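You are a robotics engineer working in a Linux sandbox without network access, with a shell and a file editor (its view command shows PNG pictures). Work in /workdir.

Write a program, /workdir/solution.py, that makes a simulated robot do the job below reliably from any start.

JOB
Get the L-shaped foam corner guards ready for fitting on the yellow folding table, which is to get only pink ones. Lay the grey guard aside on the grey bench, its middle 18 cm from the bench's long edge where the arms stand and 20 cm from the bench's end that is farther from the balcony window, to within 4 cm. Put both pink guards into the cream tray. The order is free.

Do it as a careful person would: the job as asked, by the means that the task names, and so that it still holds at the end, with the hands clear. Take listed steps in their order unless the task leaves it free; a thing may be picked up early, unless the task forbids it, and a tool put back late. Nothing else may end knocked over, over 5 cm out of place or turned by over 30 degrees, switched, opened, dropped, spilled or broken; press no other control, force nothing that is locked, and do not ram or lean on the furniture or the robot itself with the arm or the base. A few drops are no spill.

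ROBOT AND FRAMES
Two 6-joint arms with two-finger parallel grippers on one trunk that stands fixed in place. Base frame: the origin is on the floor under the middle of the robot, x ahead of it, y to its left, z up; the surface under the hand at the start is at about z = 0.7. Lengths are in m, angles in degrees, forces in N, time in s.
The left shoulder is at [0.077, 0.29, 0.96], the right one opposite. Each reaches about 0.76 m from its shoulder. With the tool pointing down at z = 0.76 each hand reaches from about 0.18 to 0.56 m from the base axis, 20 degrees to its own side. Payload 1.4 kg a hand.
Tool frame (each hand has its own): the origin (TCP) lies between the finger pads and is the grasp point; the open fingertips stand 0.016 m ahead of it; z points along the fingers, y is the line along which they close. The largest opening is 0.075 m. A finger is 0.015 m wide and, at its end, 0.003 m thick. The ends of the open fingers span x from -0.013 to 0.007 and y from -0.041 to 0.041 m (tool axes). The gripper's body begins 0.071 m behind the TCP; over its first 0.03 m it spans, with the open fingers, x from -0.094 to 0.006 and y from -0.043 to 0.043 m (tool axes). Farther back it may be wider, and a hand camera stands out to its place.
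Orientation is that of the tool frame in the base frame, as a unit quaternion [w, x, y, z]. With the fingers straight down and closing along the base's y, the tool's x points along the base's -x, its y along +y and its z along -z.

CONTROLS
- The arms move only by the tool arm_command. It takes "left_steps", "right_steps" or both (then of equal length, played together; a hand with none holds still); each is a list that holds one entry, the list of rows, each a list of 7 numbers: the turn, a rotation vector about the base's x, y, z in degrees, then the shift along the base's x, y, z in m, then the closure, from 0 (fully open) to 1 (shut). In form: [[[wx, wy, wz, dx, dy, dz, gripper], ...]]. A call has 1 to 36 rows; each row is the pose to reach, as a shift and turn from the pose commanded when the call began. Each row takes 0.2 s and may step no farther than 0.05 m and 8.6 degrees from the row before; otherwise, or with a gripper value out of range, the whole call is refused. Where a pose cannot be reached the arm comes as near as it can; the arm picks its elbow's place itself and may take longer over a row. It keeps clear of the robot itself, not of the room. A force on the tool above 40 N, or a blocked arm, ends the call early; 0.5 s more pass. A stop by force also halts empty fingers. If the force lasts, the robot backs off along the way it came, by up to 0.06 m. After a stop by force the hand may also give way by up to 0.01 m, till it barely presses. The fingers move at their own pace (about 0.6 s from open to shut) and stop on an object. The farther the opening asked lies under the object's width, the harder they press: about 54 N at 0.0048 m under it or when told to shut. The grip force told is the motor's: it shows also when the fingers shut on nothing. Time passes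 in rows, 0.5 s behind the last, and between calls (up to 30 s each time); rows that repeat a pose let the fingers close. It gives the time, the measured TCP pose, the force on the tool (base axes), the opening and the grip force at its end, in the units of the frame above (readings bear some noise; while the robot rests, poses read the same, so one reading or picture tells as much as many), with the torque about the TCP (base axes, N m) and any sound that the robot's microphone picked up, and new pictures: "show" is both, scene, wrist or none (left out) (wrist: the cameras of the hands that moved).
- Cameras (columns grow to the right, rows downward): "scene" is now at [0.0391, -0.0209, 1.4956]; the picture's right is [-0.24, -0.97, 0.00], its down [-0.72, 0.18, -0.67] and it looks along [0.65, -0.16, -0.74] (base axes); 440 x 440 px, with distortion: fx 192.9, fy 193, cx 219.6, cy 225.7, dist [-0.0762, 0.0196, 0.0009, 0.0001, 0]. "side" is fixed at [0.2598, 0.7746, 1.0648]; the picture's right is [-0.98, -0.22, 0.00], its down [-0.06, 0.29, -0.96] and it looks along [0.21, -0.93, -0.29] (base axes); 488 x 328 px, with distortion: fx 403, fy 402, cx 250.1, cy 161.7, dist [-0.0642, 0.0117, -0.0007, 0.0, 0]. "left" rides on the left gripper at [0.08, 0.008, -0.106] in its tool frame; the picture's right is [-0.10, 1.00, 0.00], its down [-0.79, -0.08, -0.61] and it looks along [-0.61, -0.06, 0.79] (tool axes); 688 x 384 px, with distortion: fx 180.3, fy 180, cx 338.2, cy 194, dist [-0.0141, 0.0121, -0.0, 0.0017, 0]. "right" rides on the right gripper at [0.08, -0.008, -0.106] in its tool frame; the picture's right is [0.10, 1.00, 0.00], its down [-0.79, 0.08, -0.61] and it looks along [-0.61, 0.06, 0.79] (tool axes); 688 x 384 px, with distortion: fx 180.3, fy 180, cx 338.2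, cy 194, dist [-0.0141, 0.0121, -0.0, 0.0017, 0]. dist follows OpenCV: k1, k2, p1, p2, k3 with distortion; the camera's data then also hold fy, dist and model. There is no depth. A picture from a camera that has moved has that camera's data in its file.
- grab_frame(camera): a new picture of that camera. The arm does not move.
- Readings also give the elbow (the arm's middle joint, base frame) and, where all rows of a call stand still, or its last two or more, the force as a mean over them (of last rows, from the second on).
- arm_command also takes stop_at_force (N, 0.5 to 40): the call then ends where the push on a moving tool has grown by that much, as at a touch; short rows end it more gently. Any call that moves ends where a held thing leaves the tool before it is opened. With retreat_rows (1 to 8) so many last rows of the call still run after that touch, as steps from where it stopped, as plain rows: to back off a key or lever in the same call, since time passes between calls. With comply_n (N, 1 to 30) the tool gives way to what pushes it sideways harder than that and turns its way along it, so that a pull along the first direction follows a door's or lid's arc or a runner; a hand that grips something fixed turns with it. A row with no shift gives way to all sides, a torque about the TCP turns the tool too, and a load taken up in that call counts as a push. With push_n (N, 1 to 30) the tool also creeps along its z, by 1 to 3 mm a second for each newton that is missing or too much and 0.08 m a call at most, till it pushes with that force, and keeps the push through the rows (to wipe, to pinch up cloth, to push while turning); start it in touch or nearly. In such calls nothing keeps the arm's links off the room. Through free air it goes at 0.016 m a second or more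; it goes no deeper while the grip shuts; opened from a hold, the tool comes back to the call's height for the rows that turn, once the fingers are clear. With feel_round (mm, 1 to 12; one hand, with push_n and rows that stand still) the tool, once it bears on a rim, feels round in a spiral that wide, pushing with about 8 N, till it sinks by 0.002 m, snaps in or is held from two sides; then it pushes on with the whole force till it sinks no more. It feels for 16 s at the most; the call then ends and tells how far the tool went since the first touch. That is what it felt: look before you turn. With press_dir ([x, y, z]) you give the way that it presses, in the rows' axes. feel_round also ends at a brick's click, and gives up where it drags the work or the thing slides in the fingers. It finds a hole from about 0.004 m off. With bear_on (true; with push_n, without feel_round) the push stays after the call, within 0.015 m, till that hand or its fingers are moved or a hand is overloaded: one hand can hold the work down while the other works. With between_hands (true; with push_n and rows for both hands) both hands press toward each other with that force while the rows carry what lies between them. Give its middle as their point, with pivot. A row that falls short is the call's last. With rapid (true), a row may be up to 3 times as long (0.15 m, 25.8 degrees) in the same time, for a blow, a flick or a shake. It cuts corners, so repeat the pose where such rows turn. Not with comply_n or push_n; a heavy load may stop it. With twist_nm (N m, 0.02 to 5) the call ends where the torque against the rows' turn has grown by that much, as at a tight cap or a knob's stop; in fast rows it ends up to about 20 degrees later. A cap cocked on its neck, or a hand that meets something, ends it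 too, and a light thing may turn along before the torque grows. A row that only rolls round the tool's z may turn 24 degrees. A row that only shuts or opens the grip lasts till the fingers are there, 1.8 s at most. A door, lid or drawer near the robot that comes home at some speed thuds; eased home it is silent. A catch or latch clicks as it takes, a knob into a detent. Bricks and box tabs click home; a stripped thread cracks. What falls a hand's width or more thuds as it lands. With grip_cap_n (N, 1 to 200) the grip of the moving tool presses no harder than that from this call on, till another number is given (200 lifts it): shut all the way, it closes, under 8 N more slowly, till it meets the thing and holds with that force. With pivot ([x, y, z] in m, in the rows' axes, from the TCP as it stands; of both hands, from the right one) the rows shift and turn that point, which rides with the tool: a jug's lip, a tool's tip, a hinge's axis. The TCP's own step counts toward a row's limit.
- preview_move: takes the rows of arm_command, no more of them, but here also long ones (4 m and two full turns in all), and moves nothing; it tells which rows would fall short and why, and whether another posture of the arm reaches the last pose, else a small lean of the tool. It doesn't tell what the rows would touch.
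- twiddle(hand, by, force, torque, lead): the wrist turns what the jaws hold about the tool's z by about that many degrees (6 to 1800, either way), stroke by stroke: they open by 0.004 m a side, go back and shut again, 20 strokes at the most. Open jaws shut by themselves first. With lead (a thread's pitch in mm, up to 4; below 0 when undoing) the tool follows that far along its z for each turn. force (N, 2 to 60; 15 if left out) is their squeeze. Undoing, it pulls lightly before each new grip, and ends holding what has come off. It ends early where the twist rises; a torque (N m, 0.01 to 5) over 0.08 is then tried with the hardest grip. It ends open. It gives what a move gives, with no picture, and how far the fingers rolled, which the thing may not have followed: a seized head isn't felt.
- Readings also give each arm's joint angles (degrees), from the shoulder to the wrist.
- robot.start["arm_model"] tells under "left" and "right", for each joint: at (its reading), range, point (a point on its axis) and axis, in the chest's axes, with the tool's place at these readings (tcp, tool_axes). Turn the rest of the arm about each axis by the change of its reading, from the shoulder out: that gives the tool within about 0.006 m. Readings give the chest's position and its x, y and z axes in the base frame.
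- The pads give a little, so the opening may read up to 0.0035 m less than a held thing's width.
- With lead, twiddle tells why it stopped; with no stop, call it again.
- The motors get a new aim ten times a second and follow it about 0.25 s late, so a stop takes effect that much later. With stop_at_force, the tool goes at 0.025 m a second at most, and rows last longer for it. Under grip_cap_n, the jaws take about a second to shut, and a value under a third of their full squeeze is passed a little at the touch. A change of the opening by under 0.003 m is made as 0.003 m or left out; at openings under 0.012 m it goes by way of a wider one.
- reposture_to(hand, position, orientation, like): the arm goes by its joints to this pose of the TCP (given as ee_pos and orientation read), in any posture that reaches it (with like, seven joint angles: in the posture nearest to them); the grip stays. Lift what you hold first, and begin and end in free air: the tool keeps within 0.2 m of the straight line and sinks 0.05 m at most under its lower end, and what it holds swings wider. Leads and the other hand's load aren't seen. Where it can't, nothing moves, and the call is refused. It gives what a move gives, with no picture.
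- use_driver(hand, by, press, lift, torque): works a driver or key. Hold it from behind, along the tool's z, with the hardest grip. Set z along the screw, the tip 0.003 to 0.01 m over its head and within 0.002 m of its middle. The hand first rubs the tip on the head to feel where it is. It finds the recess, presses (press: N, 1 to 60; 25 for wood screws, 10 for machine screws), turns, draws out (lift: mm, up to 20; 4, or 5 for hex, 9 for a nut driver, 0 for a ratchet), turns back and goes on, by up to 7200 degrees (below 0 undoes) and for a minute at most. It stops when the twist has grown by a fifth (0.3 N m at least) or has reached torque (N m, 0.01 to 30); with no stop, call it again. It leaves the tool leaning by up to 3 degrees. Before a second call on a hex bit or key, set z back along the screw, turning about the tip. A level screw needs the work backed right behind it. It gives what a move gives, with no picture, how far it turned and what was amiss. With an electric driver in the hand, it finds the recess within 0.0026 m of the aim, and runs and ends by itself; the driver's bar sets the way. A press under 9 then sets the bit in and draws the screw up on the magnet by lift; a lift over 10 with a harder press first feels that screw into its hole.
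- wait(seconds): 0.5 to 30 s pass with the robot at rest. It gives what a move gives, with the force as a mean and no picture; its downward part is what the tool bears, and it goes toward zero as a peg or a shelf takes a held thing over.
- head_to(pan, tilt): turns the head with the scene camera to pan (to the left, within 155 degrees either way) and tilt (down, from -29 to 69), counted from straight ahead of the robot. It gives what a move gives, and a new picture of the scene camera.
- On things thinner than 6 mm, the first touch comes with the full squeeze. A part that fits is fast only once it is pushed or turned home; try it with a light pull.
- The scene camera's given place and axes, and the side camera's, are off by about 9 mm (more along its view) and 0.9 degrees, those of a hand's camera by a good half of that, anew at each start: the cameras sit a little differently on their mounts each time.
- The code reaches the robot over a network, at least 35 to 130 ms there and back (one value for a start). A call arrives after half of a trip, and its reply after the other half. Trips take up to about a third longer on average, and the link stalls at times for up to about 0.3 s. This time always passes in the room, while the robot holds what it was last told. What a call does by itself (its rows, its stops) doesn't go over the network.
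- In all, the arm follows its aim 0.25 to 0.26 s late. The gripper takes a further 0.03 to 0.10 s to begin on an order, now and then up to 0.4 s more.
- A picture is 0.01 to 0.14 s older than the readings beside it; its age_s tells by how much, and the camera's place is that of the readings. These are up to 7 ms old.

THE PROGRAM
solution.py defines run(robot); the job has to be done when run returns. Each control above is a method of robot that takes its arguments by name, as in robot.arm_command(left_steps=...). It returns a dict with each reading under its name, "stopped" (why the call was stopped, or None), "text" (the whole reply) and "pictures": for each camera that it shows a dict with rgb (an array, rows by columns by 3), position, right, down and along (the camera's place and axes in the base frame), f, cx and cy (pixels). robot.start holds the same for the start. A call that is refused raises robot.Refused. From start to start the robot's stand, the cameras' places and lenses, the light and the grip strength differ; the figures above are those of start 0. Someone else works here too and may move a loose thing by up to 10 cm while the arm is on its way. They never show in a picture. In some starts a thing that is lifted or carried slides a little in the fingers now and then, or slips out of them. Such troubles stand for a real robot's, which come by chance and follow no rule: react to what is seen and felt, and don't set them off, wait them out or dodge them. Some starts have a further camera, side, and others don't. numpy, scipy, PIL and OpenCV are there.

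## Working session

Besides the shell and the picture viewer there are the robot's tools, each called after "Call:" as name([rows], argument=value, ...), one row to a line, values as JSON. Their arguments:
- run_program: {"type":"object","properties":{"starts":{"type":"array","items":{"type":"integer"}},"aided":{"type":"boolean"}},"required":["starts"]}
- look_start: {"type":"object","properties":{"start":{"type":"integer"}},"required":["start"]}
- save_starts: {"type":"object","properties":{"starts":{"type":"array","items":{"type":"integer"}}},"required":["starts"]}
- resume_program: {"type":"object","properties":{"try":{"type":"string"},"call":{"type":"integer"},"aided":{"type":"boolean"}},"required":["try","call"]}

Start 0 reads:
t: 0.0
left_ee_pos: [0.3049, 0.1381, 1.018]
left_orientation: [0.005, 0.003, 1.0, -0.002]
left_force: [1.0, 0.6, 0.8]
left_wrist_torque: [-0.01, 0.01, 0.02]
left_opening: 0.075
left_grip_force: 0.2
left_joint angles: [29.4, 13.1, 0.0, 81.2, 85.1, 90.2, 29.2]
left_elbow: [0.1302, 0.261, 1.217]
right_ee_pos: [0.3685, -0.1323, 0.927]
right_orientation: [-0.007, -0.003, 1.0, 0.0]
right_force: [0.2, -0.4, 0.9]
right_wrist_torque: [-0.01, -0.01, 0.0]
right_opening: 0.075
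right_grip_force: 0.1
right_joint angles: [25.3, 27.6, 0.0, 82.3, 70.7, 89.6, 25.1]
right_elbow: [0.1889, -0.2388, 1.1939]
chest position: [0.0, 0.0001, 0.96]
chest axes: [[1.0, -0.0002, 0.0], [0.0002, 1.0, 0.0], [0.0, 0.0, 1.0]]
head pan, tilt: [-13.8, 47.8]
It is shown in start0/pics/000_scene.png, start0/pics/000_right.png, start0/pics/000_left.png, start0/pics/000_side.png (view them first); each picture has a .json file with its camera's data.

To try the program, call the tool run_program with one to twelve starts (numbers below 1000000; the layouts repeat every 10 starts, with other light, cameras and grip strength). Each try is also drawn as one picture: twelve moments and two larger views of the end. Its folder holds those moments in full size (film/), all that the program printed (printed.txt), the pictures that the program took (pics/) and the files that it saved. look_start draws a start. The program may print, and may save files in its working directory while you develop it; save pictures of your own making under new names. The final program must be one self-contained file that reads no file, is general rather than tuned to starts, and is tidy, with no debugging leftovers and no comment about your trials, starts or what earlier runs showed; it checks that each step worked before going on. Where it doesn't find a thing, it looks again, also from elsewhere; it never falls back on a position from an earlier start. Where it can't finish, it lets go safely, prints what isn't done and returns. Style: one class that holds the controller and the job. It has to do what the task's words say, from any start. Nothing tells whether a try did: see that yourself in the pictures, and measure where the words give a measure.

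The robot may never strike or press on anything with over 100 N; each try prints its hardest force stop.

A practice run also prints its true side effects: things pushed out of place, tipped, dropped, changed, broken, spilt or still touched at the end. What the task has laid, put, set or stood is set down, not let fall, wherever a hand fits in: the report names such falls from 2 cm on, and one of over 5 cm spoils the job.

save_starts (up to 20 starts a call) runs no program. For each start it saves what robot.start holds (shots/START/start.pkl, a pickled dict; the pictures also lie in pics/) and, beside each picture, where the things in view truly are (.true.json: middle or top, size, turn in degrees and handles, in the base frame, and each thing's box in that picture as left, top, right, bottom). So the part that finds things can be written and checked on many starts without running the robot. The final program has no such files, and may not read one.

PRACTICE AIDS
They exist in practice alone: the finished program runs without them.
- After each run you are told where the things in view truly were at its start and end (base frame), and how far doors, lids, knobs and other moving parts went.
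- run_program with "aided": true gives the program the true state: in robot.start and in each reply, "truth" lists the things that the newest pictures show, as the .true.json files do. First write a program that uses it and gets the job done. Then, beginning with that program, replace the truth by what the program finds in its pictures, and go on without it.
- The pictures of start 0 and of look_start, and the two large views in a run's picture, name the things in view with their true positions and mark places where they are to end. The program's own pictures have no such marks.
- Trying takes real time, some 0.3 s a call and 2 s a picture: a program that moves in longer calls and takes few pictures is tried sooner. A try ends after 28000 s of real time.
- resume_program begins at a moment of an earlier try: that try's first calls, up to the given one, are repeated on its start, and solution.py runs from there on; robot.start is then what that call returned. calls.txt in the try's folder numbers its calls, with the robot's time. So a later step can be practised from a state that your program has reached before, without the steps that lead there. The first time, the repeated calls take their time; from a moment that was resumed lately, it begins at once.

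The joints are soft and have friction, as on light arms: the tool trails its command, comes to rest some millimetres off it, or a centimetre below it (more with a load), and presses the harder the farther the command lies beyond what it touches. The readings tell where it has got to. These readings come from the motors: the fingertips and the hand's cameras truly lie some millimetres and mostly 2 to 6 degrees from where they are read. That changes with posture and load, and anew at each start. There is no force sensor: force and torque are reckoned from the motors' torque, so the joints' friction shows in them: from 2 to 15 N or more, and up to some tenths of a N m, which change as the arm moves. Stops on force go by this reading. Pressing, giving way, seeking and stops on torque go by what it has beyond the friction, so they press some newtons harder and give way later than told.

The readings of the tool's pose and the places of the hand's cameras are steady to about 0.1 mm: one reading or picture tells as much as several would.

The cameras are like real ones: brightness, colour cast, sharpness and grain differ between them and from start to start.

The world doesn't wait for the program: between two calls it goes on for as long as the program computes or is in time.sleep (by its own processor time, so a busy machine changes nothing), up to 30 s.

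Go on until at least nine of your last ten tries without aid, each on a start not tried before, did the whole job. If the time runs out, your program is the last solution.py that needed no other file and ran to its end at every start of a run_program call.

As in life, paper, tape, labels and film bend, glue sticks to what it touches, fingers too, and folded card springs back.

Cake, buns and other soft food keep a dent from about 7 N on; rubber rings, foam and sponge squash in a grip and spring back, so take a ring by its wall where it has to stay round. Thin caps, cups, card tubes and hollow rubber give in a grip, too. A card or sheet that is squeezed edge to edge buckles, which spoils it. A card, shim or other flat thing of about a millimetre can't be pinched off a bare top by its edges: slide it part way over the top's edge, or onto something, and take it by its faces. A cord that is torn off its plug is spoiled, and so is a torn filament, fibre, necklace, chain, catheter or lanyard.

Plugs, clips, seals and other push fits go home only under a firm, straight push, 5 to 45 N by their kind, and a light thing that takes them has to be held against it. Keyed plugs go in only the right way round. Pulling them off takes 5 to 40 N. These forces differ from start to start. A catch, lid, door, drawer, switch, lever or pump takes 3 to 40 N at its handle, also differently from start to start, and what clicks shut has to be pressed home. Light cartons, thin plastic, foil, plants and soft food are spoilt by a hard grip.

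```bash
cd /workdir; ls -laR . | head -50; cat start0/pics/*.json; nproc; python3 -c "import cv2, numpy, scipy; print(cv2.__version__, numpy.__version__, scipy.__version__)"
```

```text
.:
total 16
drwxr-xr-x  4 agent agent 4096 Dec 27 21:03 .
drwxr-xr-x 22 root  root  4096 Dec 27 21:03 ..
drwxr-xr-x  2 agent agent 4096 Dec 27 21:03 pics
drwxr-xr-x  3 agent agent 4096 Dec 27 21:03 start0

./pics:
total 8
drwxr-xr-x 2 agent agent 4096 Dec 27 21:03 .
drwxr-xr-x 4 agent agent 4096 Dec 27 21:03 ..

./start0:
total 12
drwxr-xr-x 3 agent agent 4096 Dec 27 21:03 .
drwxr-xr-x 4 agent agent 4096 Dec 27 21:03 ..
drwxr-xr-x 2 agent agent 4096 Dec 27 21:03 pics

./start0/pics:
total 1108
drwxr-xr-x 2 agent agent   4096 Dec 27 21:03 .
drwxr-xr-x 3 agent agent   4096 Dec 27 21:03 ..
-rw-r--r-- 1 agent agent    273 Jan  1  1970 000_left.json
-rw-r--r-- 1 agent agent 370453 Jan  1  1970 000_left.png
-rw-r--r-- 1 agent agent    274 Jan  1  1970 000_right.json
-rw-r--r-- 1 agent agent 283983 Jan  1  1970 000_right.png
-rw-r--r-- 1 agent agent    276 Jan  1  1970 000_scene.json
-rw-r--r-- 1 agent agent 221399 Jan  1  1970 000_scene.png
-rw-r--r-- 1 agent agent    273 Jan  1  1970 000_side.json
-rw-r--r-- 1 agent agent 221846 Jan  1  1970 000_side.png
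{"position": [0.2245, 0.147, 1.1246], "right": [0.1007, 0.9949, -0.0016], "down": [0.7797, -0.078, 0.6213], "along": [0.618, -0.0638, -0.7837], "f": 180.3, "cx": 338.2, "cy": 194.0, "fy": 180.0, "dist": [-0.0141, 0.0121, -0.0, 0.0017, 0], "model": "radial", "age_s": 0.099}{"position": [0.2897, -0.141, 1.0344], "right": [-0.1031, 0.9947, 0.0018], "down": [0.7943, 0.0813, 0.6021], "along": [0.5987, 0.0635, -0.7984], "f": 180.3, "cx": 338.2, "cy": 194.0, "fy": 180.0, "dist": [-0.0141, 0.0121, -0.0, 0.0017, 0], "model": "radial", "age_s": 0.103}{"position": [0.0391, -0.0209, 1.4956], "right": [-0.238, -0.9713, 0.0], "down": [-0.7192, 0.1762, -0.672], "along": [0.6527, -0.1599, -0.7405], "f": 192.9, "cx": 219.6, "cy": 225.7, "fy": 193.0, "dist": [-0.0762, 0.0196, 0.0009, 0.0001, 0], "model": "radial", "age_s": 0.102}{"position": [0.2598, 0.7746, 1.0648], "right": [-0.9753, -0.221, 0.0], "down": [-0.0647, 0.2856, -0.9562], "along": [0.2113, -0.9325, -0.2929], "f": 403.0, "cx": 250.1, "cy": 161.7, "fy": 402.0, "dist": [-0.0642, 0.0117, -0.0007, 0.0, 0], "model": "radial", "age_s": 0.12}2
4.12.0 2.3.5 1.16.1
```

View /workdir/start0/pics/000_scene.png

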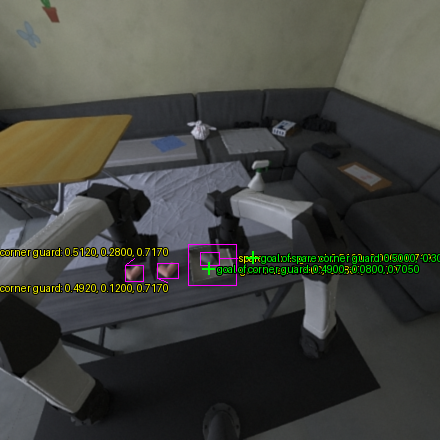

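View /workdir/start0/pics/000_right.png

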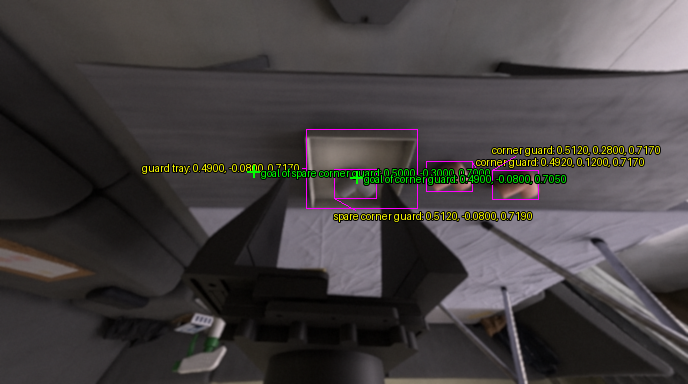

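View /workdir/start0/pics/000_left.png

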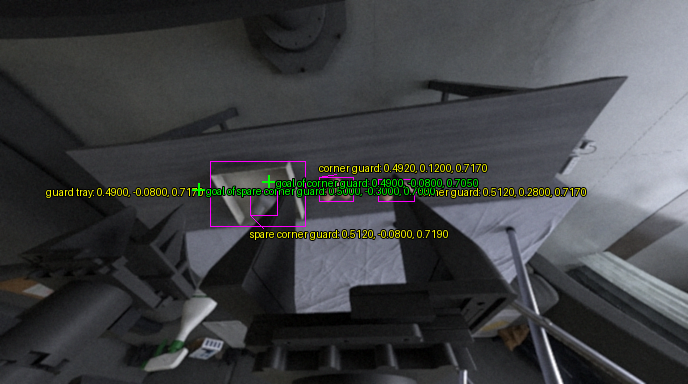

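View /workdir/start0/pics/000_side.png

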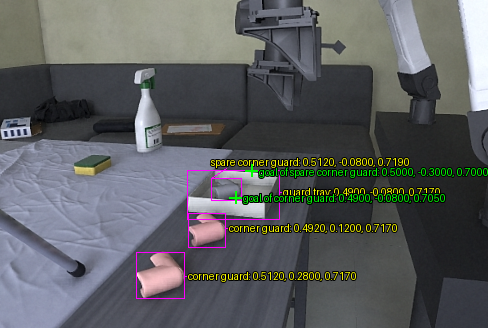

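Call:
save_starts(starts=[0,1,2,3,4,5,6,7,8,9,10,11,12,13,14,15,16,17,18,19])

```text
shots/0: start.pkl, pics/000_scene.true.json, pics/000_right.true.json, pics/000_left.true.json, pics/000_side.true.json
shots/1: start.pkl, pics/000_scene.true.json, pics/000_right.true.json, pics/000_left.true.json, pics/000_side.true.json
shots/2: start.pkl, pics/000_scene.true.json, pics/000_right.true.json, pics/000_left.true.json, pics/000_side.true.json
shots/3: start.pkl, pics/000_scene.true.json, pics/000_right.true.json, pics/000_left.true.json, pics/000_side.true.json
shots/4: start.pkl, pics/000_scene.true.json, pics/000_right.true.json, pics/000_left.true.json, pics/000_side.true.json
shots/5: start.pkl, pics/000_scene.true.json, pics/000_right.true.json, pics/000_left.true.json, pics/000_side.true.json
shots/6: start.pkl, pics/000_scene.true.json, pics/000_right.true.json, pics/000_left.true.json, pics/000_side.true.json
shots/7: start.pkl, pics/000_scene.true.json, pics/000_right.true.json, pics/000_left.true.json, pics/000_side.true.json
shots/8: start.pkl, pics/000_scene.true.json, pics/000_right.true.json, pics/000_left.true.json, pics/000_side.true.json
shots/9: start.pkl, pics/000_scene.true.json, pics/000_right.true.json, pics/000_left.true.json, pics/000_side.true.json
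shots/10: start.pkl, pics/000_scene.true.json, pics/000_right.true.json, pics/000_left.true.json, pics/000_side.true.json
shots/11: start.pkl, pics/000_scene.true.json, pics/000_right.true.json, pics/000_left.true.json, pics/000_side.true.json
shots/12: start.pkl, pics/000_scene.true.json, pics/000_right.true.json, pics/000_left.true.json, pics/000_side.true.json
shots/13: start.pkl, pics/000_scene.true.json, pics/000_right.true.json, pics/000_left.true.json, pics/000_side.true.json
shots/14: start.pkl, pics/000_scene.true.json, pics/000_right.true.json, pics/000_left.true.json, pics/000_side.true.json
shots/15: start.pkl, pics/000_scene.true.json, pics/000_right.true.json, pics/000_left.true.json, pics/000_side.true.json
shots/16: start.pkl, pics/000_scene.true.json, pics/000_right.true.json, pics/000_left.true.json, pics/000_side.true.json
shots/17: start.pkl, pics/000_scene.true.json, pics/000_right.true.json, pics/000_left.true.json, pics/000_side.true.json
shots/18: start.pkl, pics/000_scene.true.json, pics/000_right.true.json, pics/000_left.true.json, pics/000_side.true.json
shots/19: start.pkl, pics/000_scene.true.json, pics/000_right.true.json, pics/000_left.true.json, pics/000_side.true.json
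```

Call:
look_start(start=1)

```text
t: 0.0
left_ee_pos: [0.3163, 0.1019, 0.9621]
left_orientation: [-0.001, 0.003, 1.0, -0.003]
left_force: [-0.2, 0.2, 0.0]
left_wrist_torque: [0.05, 0.03, -0.03]
left_opening: 0.075
left_grip_force: 0.1
left_joint angles: [33.2, 19.3, 0.0, 86.1, 74.5, 89.6, 33.0]
left_elbow: [0.15, 0.2409, 1.2088]
right_ee_pos: [0.295, -0.1565, 1.01]
right_orientation: [0.002, 0.001, 1.0, 0.004]
right_force: [0.2, -0.6, 0.4]
right_wrist_torque: [0.0, 0.0, 0.01]
right_opening: 0.075
right_grip_force: 0.1
right_joint angles: [27.0, 9.0, 0.0, 88.0, 82.6, 89.7, 27.1]
right_elbow: [0.115, -0.2719, 1.2212]
chest position: [0.0001, 0.0, 0.9602]
chest axes: [[1.0, -0.0002, 0.0], [0.0002, 1.0, 0.0], [0.0, 0.0, 1.0]]
head pan, tilt: [-12.3, 55.6]
pictures: runs/002_start1/pics/000_scene.png, runs/002_start1/pics/000_right.png, runs/002_start1/pics/000_left.png, runs/002_start1/pics/000_side.png
```

```bash
cd /workdir; cat shots/0/pics/000_scene.true.json; echo; cat shots/0/pics/000_left.true.json; echo; ls shots/*/pics | head -40; python3 -c "
import pickle
d=pickle.load(open('shots/0/start.pkl','rb'))
for k,v in d.items():
    if k=='pictures':
        for c,p in v.items(): print(c,{a:(b if a!='rgb' else b.shape) for a,b in p.items()})
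    else: print(k,':',v)
"
```

```text
{"time_s": 0.0, "things": [{"name": "spare corner guard", "centre": [0.512, -0.08, 0.719], "size": [0.093, 0.034, 0.066], "yaw": -90.0, "tilt": 90, "foot_top_z": [0.702, 0.736], "box": [200, 252, 219, 265]}, {"name": "grey bench", "top": [0.465, 0.105, 0.7], "size": [1.21, 0.29], "yaw": -90.0}, {"name": "corner guard", "centre": [0.492, 0.12, 0.717], "size": [0.093, 0.034, 0.066], "yaw": -90.0, "tilt": 90, "foot_top_z": [0.7, 0.734], "box": [157, 263, 178, 278]}, {"name": "guard tray", "centre": [0.49, -0.08, 0.717], "size": [0.19, 0.17, 0.035], "yaw": -90.0, "tilt": 0, "foot_top_z": [0.7, 0.735], "box": [188, 244, 236, 285]}, {"name": "corner guard", "centre": [0.512, 0.28, 0.717], "size": [0.093, 0.034, 0.066], "yaw": -90.0, "tilt": 90, "foot_top_z": [0.7, 0.734], "box": [125, 265, 143, 281]}]}
{"time_s": 0.0, "things": [{"name": "spare corner guard", "centre": [0.512, -0.08, 0.719], "size": [0.093, 0.034, 0.066], "yaw": -90.0, "tilt": 90, "foot_top_z": [0.702, 0.736], "box": [250, 191, 277, 215]}, {"name": "grey bench", "top": [0.465, 0.105, 0.7], "size": [1.21, 0.29], "yaw": -90.0}, {"name": "corner guard", "centre": [0.492, 0.12, 0.717], "size": [0.093, 0.034, 0.066], "yaw": -90.0, "tilt": 90, "foot_top_z": [0.7, 0.734], "box": [319, 177, 353, 201]}, {"name": "guard tray", "centre": [0.49, -0.08, 0.717], "size": [0.19, 0.17, 0.035], "yaw": -90.0, "tilt": 0, "foot_top_z": [0.7, 0.735], "box": [210, 161, 305, 226]}, {"name": "corner guard", "centre": [0.512, 0.28, 0.717], "size": [0.093, 0.034, 0.066], "yaw": -90.0, "tilt": 90, "foot_top_z": [0.7, 0.734], "box": [378, 179, 414, 201]}]}
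shots/0/pics:
000_left.json
000_left.png
000_left.true.json
000_right.json
000_right.png
000_right.true.json
000_scene.json
000_scene.png
000_scene.true.json
000_side.json
000_side.png
000_side.true.json

shots/1/pics:
000_left.json
000_left.png
000_left.true.json
000_right.json
000_right.png
000_right.true.json
000_scene.json
000_scene.png
000_scene.true.json
000_side.json
000_side.png
000_side.true.json

shots/10/pics:
000_left.json
000_left.png
000_left.true.json
000_right.json
000_right.png
000_right.true.json
000_scene.json
000_scene.png
000_scene.true.json
000_side.json
000_side.png
stopped : None
text : t: 0.0
left_ee_pos: [0.3049, 0.1381, 1.018]
left_orientation: [0.005, 0.003, 1.0, -0.002]
left_force: [1.0, 0.6, 0.8]
left_wrist_torque: [-0.01, 0.01, 0.02]
left_opening: 0.075
left_grip_force: 0.2
left_joint angles: [29.4, 13.1, 0.0, 81.2, 85.1, 90.2, 29.2]
left_elbow: [0.1302, 0.261, 1.217]
right_ee_pos: [0.3685, -0.1323, 0.927]
right_orientation: [-0.007, -0.003, 1.0, 0.0]
right_force: [0.2, -0.4, 0.9]
right_wrist_torque: [-0.01, -0.01, 0.0]
right_opening: 0.075
right_grip_force: 0.1
right_joint angles: [25.3, 27.6, 0.0, 82.3, 70.7, 89.6, 25.1]
right_elbow: [0.1889, -0.2388, 1.1939]
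chest position: [0.0, 0.0001, 0.96]
chest axes: [[1.0, -0.0002, 0.0], [0.0002, 1.0, 0.0], [0.0, 0.0, 1.0]]
head pan, tilt: [-13.8, 47.8]
t : 0.0
left_ee_pos : [0.3049, 0.1381, 1.018]
left_orientation : [0.005, 0.003, 1.0, -0.002]
left_force : [1.0, 0.6, 0.8]
left_wrist_torque : [-0.01, 0.01, 0.02]
left_opening : 0.075
left_grip_force : 0.2
left_joint angles : [29.4, 13.1, 0.0, 81.2, 85.1, 90.2, 29.2]
left_elbow : [0.1302, 0.261, 1.217]
right_ee_pos : [0.3685, -0.1323, 0.927]
right_orientation : [-0.007, -0.003, 1.0, 0.0]
right_force : [0.2, -0.4, 0.9]
right_wrist_torque : [-0.01, -0.01, 0.0]
right_opening : 0.075
right_grip_force : 0.1
right_joint angles : [25.3, 27.6, 0.0, 82.3, 70.7, 89.6, 25.1]
right_elbow : [0.1889, -0.2388, 1.1939]
chest position : [0.0, 0.0001, 0.96]
chest axes : [[1.0, -0.0002, 0.0], [0.0002, 1.0, 0.0], [0.0, 0.0, 1.0]]
head pan, tilt : [-13.8, 47.8]
scene {'position': array([ 0.0391, -0.0209,  1.4956]), 'right': array([-0.238 , -0.9713,  0.    ]), 'down': array([-0.7192,  0.1762, -0.672 ]), 'along': array([ 0.6527, -0.1599, -0.7405]), 'f': 192.9, 'cx': 219.6, 'cy': 225.7, 'fy': 193.0, 'dist': array([-0.0762,  0.0196,  0.0009,  0.0001,  0.    ]), 'model': 'radial', 'age_s': 0.102, 'rgb': (440, 440, 3)}
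right {'position': array([ 0.2897, -0.141 ,  1.0344]), 'right': array([-0.1031,  0.9947,  0.0018]), 'down': array([0.7943, 0.0813, 0.6021]), 'along': array([ 0.5987,  0.0635, -0.7984]), 'f': 180.3, 'cx': 338.2, 'cy': 194.0, 'fy': 180.0, 'dist': array([-0.0141,  0.0121, -0.    ,  0.0017,  0.    ]), 'model': 'radial', 'age_s': 0.103, 'rgb': (384, 688, 3)}
left {'position': array([0.2245, 0.147 , 1.1246]), 'right': array([ 0.1007,  0.9949, -0.0016]), 'down': array([ 0.7797, -0.078 ,  0.6213]), 'along': array([ 0.618 , -0.0638, -0.7837]), 'f': 180.3, 'cx': 338.2, 'cy': 194.0, 'fy': 180.0, 'dist': array([-0.0141,  0.0121, -0.    ,  0.0017,  0.    ]), 'model': 'radial', 'age_s': 0.099, 'rgb': (384, 688, 3)}
side {'position': array([0.2598, 0.7746, 1.0648]), 'right': array([-0.9753, -0.221 ,  0.    ]), 'down': array([-0.0647,  0.2856, -0.9562]), 'along': array([ 0.2113, -0.9325, -0.2929]), 'f': 403.0, 'cx': 250.1, 'cy': 161.7, 'fy': 402.0, 'dist': array([-0.0642,  0.0117, -0.0007,  0.    ,  0.    ]), 'model': 'radial', 'age_s': 0.12, 'rgb': (328, 488, 3)}
arm_model : {'left': {'at': [29.41, 13.09, 0.0, 81.18, 85.09, 90.17, 29.16], 'range': [[-148.0, 173.0], [-88.0, 118.0], [0.0, 0.0], [2.0, 175.0], [-88.0, 88.0], [2.0, 178.0], [-118.0, 118.0]], 'point': [[0.06, 0.3, -0.0409], [0.0774, 0.2902, 0.0], [0.0774, 0.2902, 0.0], [0.1295, 0.2608, 0.2571], [0.3462, 0.1386, 0.2987], [0.3814, 0.1189, 0.2252], [0.3474, 0.1382, 0.1894]], 'axis': [[0.0, 0.0, -1.0], [0.491, 0.8712, 0.0], [0.0, 0.0, 0.0], [0.491, 0.8712, 0.0], [0.491, 0.8712, 0.0], [0.8711, -0.491, 0.0111], [-0.0112, 0.0028, 0.9999]], 'slides': [False, False, False, False, False, False, False], 'tcp': [0.3048, 0.138, 0.0579], 'tool_axes': [[-0.9999, 0.0043, -0.0112], [0.0043, 1.0, -0.0028], [0.0112, -0.0028, -0.9999]]}, 'right':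 {'at': [25.34, 27.63, 0.0, 82.31, 70.72, 89.63, 25.06], 'range': [[-148.0, 173.0], [-88.0, 118.0], [0.0, 0.0], [2.0, 175.0], [-88.0, 88.0], [2.0, 178.0], [-118.0, 118.0]], 'point': [[0.06, -0.3, -0.0409], [0.0781, -0.2914, 0.0], [0.0781, -0.2914, 0.0], [0.1887, -0.239, 0.2339], [0.4154, -0.1317, 0.2067], [0.4503, -0.1152, 0.1323], [0.4141, -0.1321, 0.0974]], 'axis': [[0.0, 0.0, 1.0], [-0.428, 0.9038, 0.0], [0.0, 0.0, 0.0], [-0.428, 0.9038, 0.0], [-0.428, 0.9038, 0.0], [-0.9037, -0.4279, 0.0116], [-0.0132, 0.0008, -0.9999]], 'slides': [False, False, False, False, False, False, False], 'tcp': [0.3684, -0.1322, -0.033], 'tool_axes': [[-0.9999, -0.0049, 0.0132], [-0.0049, 1.0, 0.0009], [-0.0132, 0.0008, -0.9999]]}}
```

```bash
cd /workdir; python3 -c "
import json,glob,pickle
for s in range(20):
    T={}
    for f in glob.glob(f'shots/{s}/pics/*.true.json'):
        d=json.load(open(f))
        L=d if isinstance(d,list) else d.get('things',d)
        for t in L:
            t=dict(t); t.pop('box',None)
            T[json.dumps(t)]=1
    d=pickle.load(open(f'shots/{s}/start.pkl','rb'))
    print(s, list(d['pictures']), d['left_ee_pos'], d['right_ee_pos'], d['chest position'] if 'chest position' in d else '')
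    for t in T: print('   ',t)
"
```

```text
0 ['scene', 'right', 'left', 'side'] [0.3049, 0.1381, 1.018] [0.3685, -0.1323, 0.927] [0.0, 0.0001, 0.96]
    {"name": "spare corner guard", "centre": [0.512, -0.08, 0.719], "size": [0.093, 0.034, 0.066], "yaw": -90.0, "tilt": 90, "foot_top_z": [0.702, 0.736]}
    {"name": "grey bench", "top": [0.465, 0.105, 0.7], "size": [1.21, 0.29], "yaw": -90.0}
    {"name": "corner guard", "centre": [0.492, 0.12, 0.717], "size": [0.093, 0.034, 0.066], "yaw": -90.0, "tilt": 90, "foot_top_z": [0.7, 0.734]}
    {"name": "guard tray", "centre": [0.49, -0.08, 0.717], "size": [0.19, 0.17, 0.035], "yaw": -90.0, "tilt": 0, "foot_top_z": [0.7, 0.735]}
    {"name": "corner guard", "centre": [0.512, 0.28, 0.717], "size": [0.093, 0.034, 0.066], "yaw": -90.0, "tilt": 90, "foot_top_z": [0.7, 0.734]}
1 ['scene', 'right', 'left', 'side'] [0.3163, 0.1019, 0.9621] [0.295, -0.1565, 1.01] [0.0001, 0.0, 0.9602]
    {"name": "spare corner guard", "centre": [0.562, -0.08, 0.719], "size": [0.093, 0.034, 0.066], "yaw": -90.0, "tilt": 90, "foot_top_z": [0.702, 0.736]}
    {"name": "grey bench", "top": [0.515, 0.105, 0.7], "size": [1.21, 0.29], "yaw": -90.0}
    {"name": "corner guard", "centre": [0.542, 0.12, 0.717], "size": [0.093, 0.034, 0.066], "yaw": -90.0, "tilt": 90, "foot_top_z": [0.7, 0.734]}
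    {"name": "guard tray", "centre": [0.54, -0.08, 0.717], "size": [0.19, 0.17, 0.035], "yaw": -90.0, "tilt": 0, "foot_top_z": [0.7, 0.735]}
    {"name": "corner guard", "centre": [0.562, 0.28, 0.717], "size": [0.093, 0.034, 0.066], "yaw": -90.0, "tilt": 90, "foot_top_z": [0.7, 0.734]}
2 ['scene', 'right', 'left', 'side'] [0.3195, 0.0935, 0.9274] [0.3925, -0.2153, 0.9264] [-0.0002, -0.0001, 0.96]
    {"name": "spare corner guard", "centre": [0.512, -0.13, 0.719], "size": [0.093, 0.034, 0.066], "yaw": -90.0, "tilt": 90, "foot_top_z": [0.702, 0.736]}
    {"name": "grey bench", "top": [0.465, 0.055, 0.7], "size": [1.21, 0.29], "yaw": -90.0}
    {"name": "corner guard", "centre": [0.492, 0.07, 0.717], "size": [0.093, 0.034, 0.066], "yaw": -90.0, "tilt": 90, "foot_top_z": [0.7, 0.734]}
    {"name": "guard tray", "centre": [0.49, -0.13, 0.717], "size": [0.19, 0.17, 0.035], "yaw": -90.0, "tilt": 0, "foot_top_z": [0.7, 0.735]}
    {"name": "corner guard", "centre": [0.512, 0.23, 0.717], "size": [0.093, 0.034, 0.066], "yaw": -90.0, "tilt": 90, "foot_top_z": [0.7, 0.734]}
3 ['scene', 'right', 'left', 'side'] [0.3043, 0.1395, 0.9775] [0.3519, -0.1791, 0.9266] [-0.0001, 0.0001, 0.96]
    {"name": "spare corner guard", "centre": [0.512, -0.08, 0.719], "size": [0.093, 0.034, 0.066], "yaw": -90.0, "tilt": 90, "foot_top_z": [0.702, 0.736]}
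    {"name": "grey bench", "top": [0.465, 0.105, 0.7], "size": [1.21, 0.29], "yaw": -90.0}
    {"name": "corner guard", "centre": [0.492, 0.12, 0.717], "size": [0.093, 0.034, 0.066], "yaw": -90.0, "tilt": 90, "foot_top_z": [0.7, 0.734]}
    {"name": "guard tray", "centre": [0.49, -0.08, 0.717], "size": [0.19, 0.17, 0.035], "yaw": -90.0, "tilt": 0, "foot_top_z": [0.7, 0.735]}
    {"name": "corner guard", "centre": [0.512, 0.28, 0.717], "size": [0.093, 0.034, 0.066], "yaw": -90.0, "tilt": 90, "foot_top_z": [0.7, 0.734]}
4 ['scene', 'right', 'left', 'side'] [0.3106, 0.1244, 0.9822] [0.3566, -0.167, 0.9268] [-0.0002, 0.0001, 0.9599]
    {"name": "spare corner guard", "centre": [0.562, -0.08, 0.719], "size": [0.093, 0.034, 0.066], "yaw": -90.0, "tilt": 90, "foot_top_z": [0.702, 0.736]}
    {"name": "grey bench", "top": [0.515, 0.105, 0.7], "size": [1.21, 0.29], "yaw": -90.0}
    {"name": "corner guard", "centre": [0.542, 0.12, 0.717], "size": [0.093, 0.034, 0.066], "yaw": -90.0, "tilt": 90, "foot_top_z": [0.7, 0.734]}
    {"name": "guard tray", "centre": [0.54, -0.08, 0.717], "size": [0.19, 0.17, 0.035], "yaw": -90.0, "tilt": 0, "foot_top_z": [0.7, 0.735]}
    {"name": "corner guard", "centre": [0.562, 0.28, 0.717], "size": [0.093, 0.034, 0.066], "yaw": -90.0, "tilt": 90, "foot_top_z": [0.7, 0.734]}
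5 ['scene', 'right', 'left', 'side'] [0.2651, 0.0694, 0.9911] [0.3397, -0.2022, 0.9267] [0.0, 0.0001, 0.96]
    {"name": "spare corner guard", "centre": [0.512, -0.13, 0.719], "size": [0.093, 0.034, 0.066], "yaw": -90.0, "tilt": 90, "foot_top_z": [0.702, 0.736]}
    {"name": "grey bench", "top": [0.465, 0.055, 0.7], "size": [1.21, 0.29], "yaw": -90.0}
    {"name": "corner guard", "centre": [0.492, 0.07, 0.717], "size": [0.093, 0.034, 0.066], "yaw": -90.0, "tilt": 90, "foot_top_z": [0.7, 0.734]}
    {"name": "guard tray", "centre": [0.49, -0.13, 0.717], "size": [0.19, 0.17, 0.035], "yaw": -90.0, "tilt": 0, "foot_top_z": [0.7, 0.735]}
    {"name": "corner guard", "centre": [0.512, 0.23, 0.717], "size": [0.093, 0.034, 0.066], "yaw": -90.0, "tilt": 90, "foot_top_z": [0.7, 0.734]}
6 ['scene', 'right', 'left', 'side'] [0.3201, 0.0938, 0.9278] [0.3955, -0.2091, 0.9265] [-0.0001, -0.0, 0.96]
    {"name": "spare corner guard", "centre": [0.512, -0.08, 0.719], "size": [0.093, 0.034, 0.066], "yaw": -90.0, "tilt": 90, "foot_top_z": [0.702, 0.736]}
    {"name": "grey bench", "top": [0.465, 0.105, 0.7], "size": [1.21, 0.29], "yaw": -90.0}
    {"name": "corner guard", "centre": [0.492, 0.12, 0.717], "size": [0.093, 0.034, 0.066], "yaw": -90.0, "tilt": 90, "foot_top_z": [0.7, 0.734]}
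    {"name": "guard tray", "centre": [0.49, -0.08, 0.717], "size": [0.19, 0.17, 0.035], "yaw": -90.0, "tilt": 0, "foot_top_z": [0.7, 0.735]}
    {"name": "corner guard", "centre": [0.512, 0.28, 0.717], "size": [0.093, 0.034, 0.066], "yaw": -90.0, "tilt": 90, "foot_top_z": [0.7, 0.734]}
7 ['scene', 'right', 'left', 'side'] [0.3027, 0.1428, 0.9719] [0.3076, -0.1301, 0.9637] [0.0002, 0.0, 0.9601]
    {"name": "spare corner guard", "centre": [0.562, -0.08, 0.719], "size": [0.093, 0.034, 0.066], "yaw": -90.0, "tilt": 90, "foot_top_z": [0.702, 0.736]}
    {"name": "grey bench", "top": [0.515, 0.105, 0.7], "size": [1.21, 0.29], "yaw": -90.0}
    {"name": "corner guard", "centre": [0.542, 0.12, 0.717], "size": [0.093, 0.034, 0.066], "yaw": -90.0, "tilt": 90, "foot_top_z": [0.7, 0.734]}
    {"name": "guard tray", "centre": [0.54, -0.08, 0.717], "size": [0.19, 0.17, 0.035], "yaw": -90.0, "tilt": 0, "foot_top_z": [0.7, 0.735]}
    {"name": "corner guard", "centre": [0.562, 0.28, 0.717], "size": [0.093, 0.034, 0.066], "yaw": -90.0, "tilt": 90, "foot_top_z": [0.7, 0.734]}
8 ['scene', 'right', 'left', 'side'] [0.3696, 0.1424, 0.9274] [0.3275, -0.2184, 0.9977] [-0.0002, 0.0001, 0.96]
    {"name": "spare corner guard", "centre": [0.512, -0.13, 0.719], "size": [0.093, 0.034, 0.066], "yaw": -90.0, "tilt": 90, "foot_top_z": [0.702, 0.736]}
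    {"name": "grey bench", "top": [0.465, 0.055, 0.7], "size": [1.21, 0.29], "yaw": -90.0}
    {"name": "corner guard", "centre": [0.492, 0.07, 0.717], "size": [0.093, 0.034, 0.066], "yaw": -90.0, "tilt": 90, "foot_top_z": [0.7, 0.734]}
    {"name": "guard tray", "centre": [0.49, -0.13, 0.717], "size": [0.19, 0.17, 0.035], "yaw": -90.0, "tilt": 0, "foot_top_z": [0.7, 0.735]}
    {"name": "corner guard", "centre": [0.512, 0.23, 0.717], "size": [0.093, 0.034, 0.066], "yaw": -90.0, "tilt": 90, "foot_top_z": [0.7, 0.734]}
9 ['scene', 'right', 'left', 'side'] [0.2628, 0.0717, 0.9966] [0.3431, -0.196, 0.9268] [0.0, 0.0, 0.96]
    {"name": "spare corner guard", "centre": [0.512, -0.13, 0.719], "size": [0.093, 0.034, 0.066], "yaw": -90.0, "tilt": 90, "foot_top_z": [0.702, 0.736]}
    {"name": "grey bench", "top": [0.465, 0.055, 0.7], "size": [1.21, 0.29], "yaw": -90.0}
    {"name": "corner guard", "centre": [0.492, 0.07, 0.717], "size": [0.093, 0.034, 0.066], "yaw": -90.0, "tilt": 90, "foot_top_z": [0.7, 0.734]}
    {"name": "guard tray", "centre": [0.49, -0.13, 0.717], "size": [0.19, 0.17, 0.035], "yaw": -90.0, "tilt": 0, "foot_top_z": [0.7, 0.735]}
    {"name": "corner guard", "centre": [0.512, 0.23, 0.717], "size": [0.093, 0.034, 0.066], "yaw": -90.0, "tilt": 90, "foot_top_z": [0.7, 0.734]}
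10 ['scene', 'right', 'left', 'side'] [0.3171, 0.1021, 0.9779] [0.3687, -0.1312, 0.9272] [-0.0001, -0.0001, 0.9602]
    {"name": "spare corner guard", "centre": [0.512, -0.08, 0.719], "size": [0.093, 0.034, 0.066], "yaw": -90.0, "tilt": 90, "foot_top_z": [0.702, 0.736]}
    {"name": "grey bench", "top": [0.465, 0.105, 0.7], "size": [1.21, 0.29], "yaw": -90.0}
    {"name": "corner guard", "centre": [0.492, 0.12, 0.717], "size": [0.093, 0.034, 0.066], "yaw": -90.0, "tilt": 90, "foot_top_z": [0.7, 0.734]}
    {"name": "guard tray", "centre": [0.49, -0.08, 0.717], "size": [0.19, 0.17, 0.035], "yaw": -90.0, "tilt": 0, "foot_top_z": [0.7, 0.735]}
    {"name": "corner guard", "centre": [0.512, 0.28, 0.717], "size": [0.093, 0.034, 0.066], "yaw": -90.0, "tilt": 90, "foot_top_z": [0.7, 0.734]}
11 ['scene', 'right', 'left', 'side'] [0.3016, 0.142, 1.0036] [0.3704, -0.135, 0.9266] [0.0, 0.0001, 0.9599]
    {"name": "spare corner guard", "centre": [0.562, -0.08, 0.719], "size": [0.093, 0.034, 0.066], "yaw": -90.0, "tilt": 90, "foot_top_z": [0.702, 0.736]}
    {"name": "grey bench", "top": [0.515, 0.105, 0.7], "size": [1.21, 0.29], "yaw": -90.0}
    {"name": "corner guard", "centre": [0.542, 0.12, 0.717], "size": [0.093, 0.034, 0.066], "yaw": -90.0, "tilt": 90, "foot_top_z": [0.7, 0.734]}
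    {"name": "guard tray", "centre": [0.54, -0.08, 0.717], "size": [0.19, 0.17, 0.035], "yaw": -90.0, "tilt": 0, "foot_top_z": [0.7, 0.735]}
    {"name": "corner guard", "centre": [0.562, 0.28, 0.717], "size": [0.093, 0.034, 0.066], "yaw": -90.0, "tilt": 90, "foot_top_z": [0.7, 0.734]}
12 ['scene', 'right', 'left', 'side'] [0.3232, 0.0781, 0.9624] [0.2408, -0.485, 1.0167] [0.0001, 0.0001, 0.9601]
    {"name": "spare corner guard", "centre": [0.512, -0.13, 0.719], "size": [0.093, 0.034, 0.066], "yaw": -90.0, "tilt": 90, "foot_top_z": [0.702, 0.736]}
    {"name": "grey bench", "top": [0.465, 0.055, 0.7], "size": [1.21, 0.29], "yaw": -90.0}
    {"name": "corner guard", "centre": [0.492, 0.07, 0.717], "size": [0.093, 0.034, 0.066], "yaw": -90.0, "tilt": 90, "foot_top_z": [0.7, 0.734]}
    {"name": "guard tray", "centre": [0.49, -0.13, 0.717], "size": [0.19, 0.17, 0.035], "yaw": -90.0, "tilt": 0, "foot_top_z": [0.7, 0.735]}
    {"name": "corner guard", "centre": [0.512, 0.23, 0.717], "size": [0.093, 0.034, 0.066], "yaw": -90.0, "tilt": 90, "foot_top_z": [0.7, 0.734]}
13 ['scene', 'right', 'left', 'side'] [0.3517, 0.1813, 0.9272] [0.3655, -0.1483, 0.9268] [0.0001, 0.0, 0.96]
    {"name": "spare corner guard", "centre": [0.512, -0.08, 0.719], "size": [0.093, 0.034, 0.066], "yaw": -90.0, "tilt": 90, "foot_top_z": [0.702, 0.736]}
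    {"name": "grey bench", "top": [0.465, 0.105, 0.7], "size": [1.21, 0.29], "yaw": -90.0}
    {"name": "corner guard", "centre": [0.492, 0.12, 0.717], "size": [0.093, 0.034, 0.066], "yaw": -90.0, "tilt": 90, "foot_top_z": [0.7, 0.734]}
    {"name": "guard tray", "centre": [0.49, -0.08, 0.717], "size": [0.19, 0.17, 0.035], "yaw": -90.0, "tilt": 0, "foot_top_z": [0.7, 0.735]}
    {"name": "corner guard", "centre": [0.512, 0.28, 0.717], "size": [0.093, 0.034, 0.066], "yaw": -90.0, "tilt": 90, "foot_top_z": [0.7, 0.734]}
14 ['scene', 'right', 'left', 'side'] [0.3528, 0.1785, 0.9623] [0.3039, -0.1354, 1.0019] [-0.0, -0.0002, 0.96]
    {"name": "spare corner guard", "centre": [0.562, -0.08, 0.719], "size": [0.093, 0.034, 0.066], "yaw": -90.0, "tilt": 90, "foot_top_z": [0.702, 0.736]}
    {"name": "grey bench", "top": [0.515, 0.105, 0.7], "size": [1.21, 0.29], "yaw": -90.0}
    {"name": "corner guard", "centre": [0.542, 0.12, 0.717], "size": [0.093, 0.034, 0.066], "yaw": -90.0, "tilt": 90, "foot_top_z": [0.7, 0.734]}
    {"name": "guard tray", "centre": [0.54, -0.08, 0.717], "size": [0.19, 0.17, 0.035], "yaw": -90.0, "tilt": 0, "foot_top_z": [0.7, 0.735]}
    {"name": "corner guard", "centre": [0.562, 0.28, 0.717], "size": [0.093, 0.034, 0.066], "yaw": -90.0, "tilt": 90, "foot_top_z": [0.7, 0.734]}
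15 ['scene', 'right', 'left', 'side'] [0.3135, 0.1159, 0.9779] [0.2832, -0.1763, 1.0238] [0.0001, 0.0001, 0.9599]
    {"name": "spare corner guard", "centre": [0.512, -0.13, 0.719], "size": [0.093, 0.034, 0.066], "yaw": -90.0, "tilt": 90, "foot_top_z": [0.702, 0.736]}
    {"name": "grey bench", "top": [0.465, 0.055, 0.7], "size": [1.21, 0.29], "yaw": -90.0}
    {"name": "corner guard", "centre": [0.492, 0.07, 0.717], "size": [0.093, 0.034, 0.066], "yaw": -90.0, "tilt": 90, "foot_top_z": [0.7, 0.734]}
    {"name": "guard tray", "centre": [0.49, -0.13, 0.717], "size": [0.19, 0.17, 0.035], "yaw": -90.0, "tilt": 0, "foot_top_z": [0.7, 0.735]}
    {"name": "corner guard", "centre": [0.512, 0.23, 0.717], "size": [0.093, 0.034, 0.066], "yaw": -90.0, "tilt": 90, "foot_top_z": [0.7, 0.734]}
16 ['scene', 'right', 'left', 'side'] [0.2992, 0.1476, 1.0175] [0.2571, -0.4654, 1.0015] [-0.0001, 0.0, 0.9598]
    {"name": "spare corner guard", "centre": [0.512, -0.08, 0.719], "size": [0.093, 0.034, 0.066], "yaw": -90.0, "tilt": 90, "foot_top_z": [0.702, 0.736]}
    {"name": "grey bench", "top": [0.465, 0.105, 0.7], "size": [1.21, 0.29], "yaw": -90.0}
    {"name": "corner guard", "centre": [0.492, 0.12, 0.717], "size": [0.093, 0.034, 0.066], "yaw": -90.0, "tilt": 90, "foot_top_z": [0.7, 0.734]}
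    {"name": "guard tray", "centre": [0.49, -0.08, 0.717], "size": [0.19, 0.17, 0.035], "yaw": -90.0, "tilt": 0, "foot_top_z": [0.7, 0.735]}
    {"name": "corner guard", "centre": [0.512, 0.28, 0.717], "size": [0.093, 0.034, 0.066], "yaw": -90.0, "tilt": 90, "foot_top_z": [0.7, 0.734]}
17 ['scene', 'right', 'left', 'side'] [0.3106, 0.1233, 0.9935] [0.3128, -0.1163, 0.9497] [-0.0002, 0.0001, 0.9602]
    {"name": "spare corner guard", "centre": [0.562, -0.08, 0.719], "size": [0.093, 0.034, 0.066], "yaw": -90.0, "tilt": 90, "foot_top_z": [0.702, 0.736]}
    {"name": "grey bench", "top": [0.515, 0.105, 0.7], "size": [1.21, 0.29], "yaw": -90.0}
    {"name": "corner guard", "centre": [0.542, 0.12, 0.717], "size": [0.093, 0.034, 0.066], "yaw": -90.0, "tilt": 90, "foot_top_z": [0.7, 0.734]}
    {"name": "guard tray", "centre": [0.54, -0.08, 0.717], "size": [0.19, 0.17, 0.035], "yaw": -90.0, "tilt": 0, "foot_top_z": [0.7, 0.735]}
    {"name": "corner guard", "centre": [0.562, 0.28, 0.717], "size": [0.093, 0.034, 0.066], "yaw": -90.0, "tilt": 90, "foot_top_z": [0.7, 0.734]}
18 ['scene', 'right', 'left', 'side'] [0.2616, 0.0831, 1.0116] [0.2855, -0.1724, 0.9959] [0.0001, -0.0, 0.96]
    {"name": "spare corner guard", "centre": [0.512, -0.13, 0.719], "size": [0.093, 0.034, 0.066], "yaw": -90.0, "tilt": 90, "foot_top_z": [0.702, 0.736]}
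    {"name": "grey bench", "top": [0.465, 0.055, 0.7], "size": [1.21, 0.29], "yaw": -90.0}
    {"name": "corner guard", "centre": [0.492, 0.07, 0.717], "size": [0.093, 0.034, 0.066], "yaw": -90.0, "tilt": 90, "foot_top_z": [0.7, 0.734]}
    {"name": "guard tray", "centre": [0.49, -0.13, 0.717], "size": [0.19, 0.17, 0.035], "yaw": -90.0, "tilt": 0, "foot_top_z": [0.7, 0.735]}
    {"name": "corner guard", "centre": [0.512, 0.23, 0.717], "size": [0.093, 0.034, 0.066], "yaw": -90.0, "tilt": 90, "foot_top_z": [0.7, 0.734]}
19 ['scene', 'right', 'left', 'side'] [0.3212, 0.0922, 0.9542] [0.2936, -0.1602, 1.0204] [-0.0, 0.0001, 0.96]
    {"name": "spare corner guard", "centre": [0.512, -0.13, 0.719], "size": [0.093, 0.034, 0.066], "yaw": -90.0, "tilt": 90, "foot_top_z": [0.702, 0.736]}
    {"name": "grey bench", "top": [0.465, 0.055, 0.7], "size": [1.21, 0.29], "yaw": -90.0}
    {"name": "corner guard", "centre": [0.492, 0.07, 0.717], "size": [0.093, 0.034, 0.066], "yaw": -90.0, "tilt": 90, "foot_top_z": [0.7, 0.734]}
    {"name": "guard tray", "centre": [0.49, -0.13, 0.717], "size": [0.19, 0.17, 0.035], "yaw": -90.0, "tilt": 0, "foot_top_z": [0.7, 0.735]}
    {"name": "corner guard", "centre": [0.512, 0.23, 0.717], "size": [0.093, 0.034, 0.066], "yaw": -90.0, "tilt": 90, "foot_top_z": [0.7, 0.734]}
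```

```bash
cd /workdir; mkdir -p view; python3 -c "
from PIL import Image
def sheet(cam, ss, scale, cols, out):
    ims=[Image.open(f'shots/{s}/pics/000_{cam}.png') for s in ss]
    w,h=ims[0].size; w=int(w*scale); h=int(h*scale)
    rows=(len(ims)+cols-1)//cols
    S=Image.new('RGB',(w*cols,h*rows))
    for i,im in enumerate(ims): S.paste(im.resize((w,h),Image.LANCZOS),((i%cols)*w,(i//cols)*h))
    S.save(out)
sheet('scene',range(12),1,4,'view/scene.png')
sheet('side',range(12),1,3,'view/side.png')
sheet('right',[0,1,2,3,12,16],1.2,2,'view/right.png')
sheet('scene',[12],3,1,'view/scene12.png')
"
```

```text
(no output)
```

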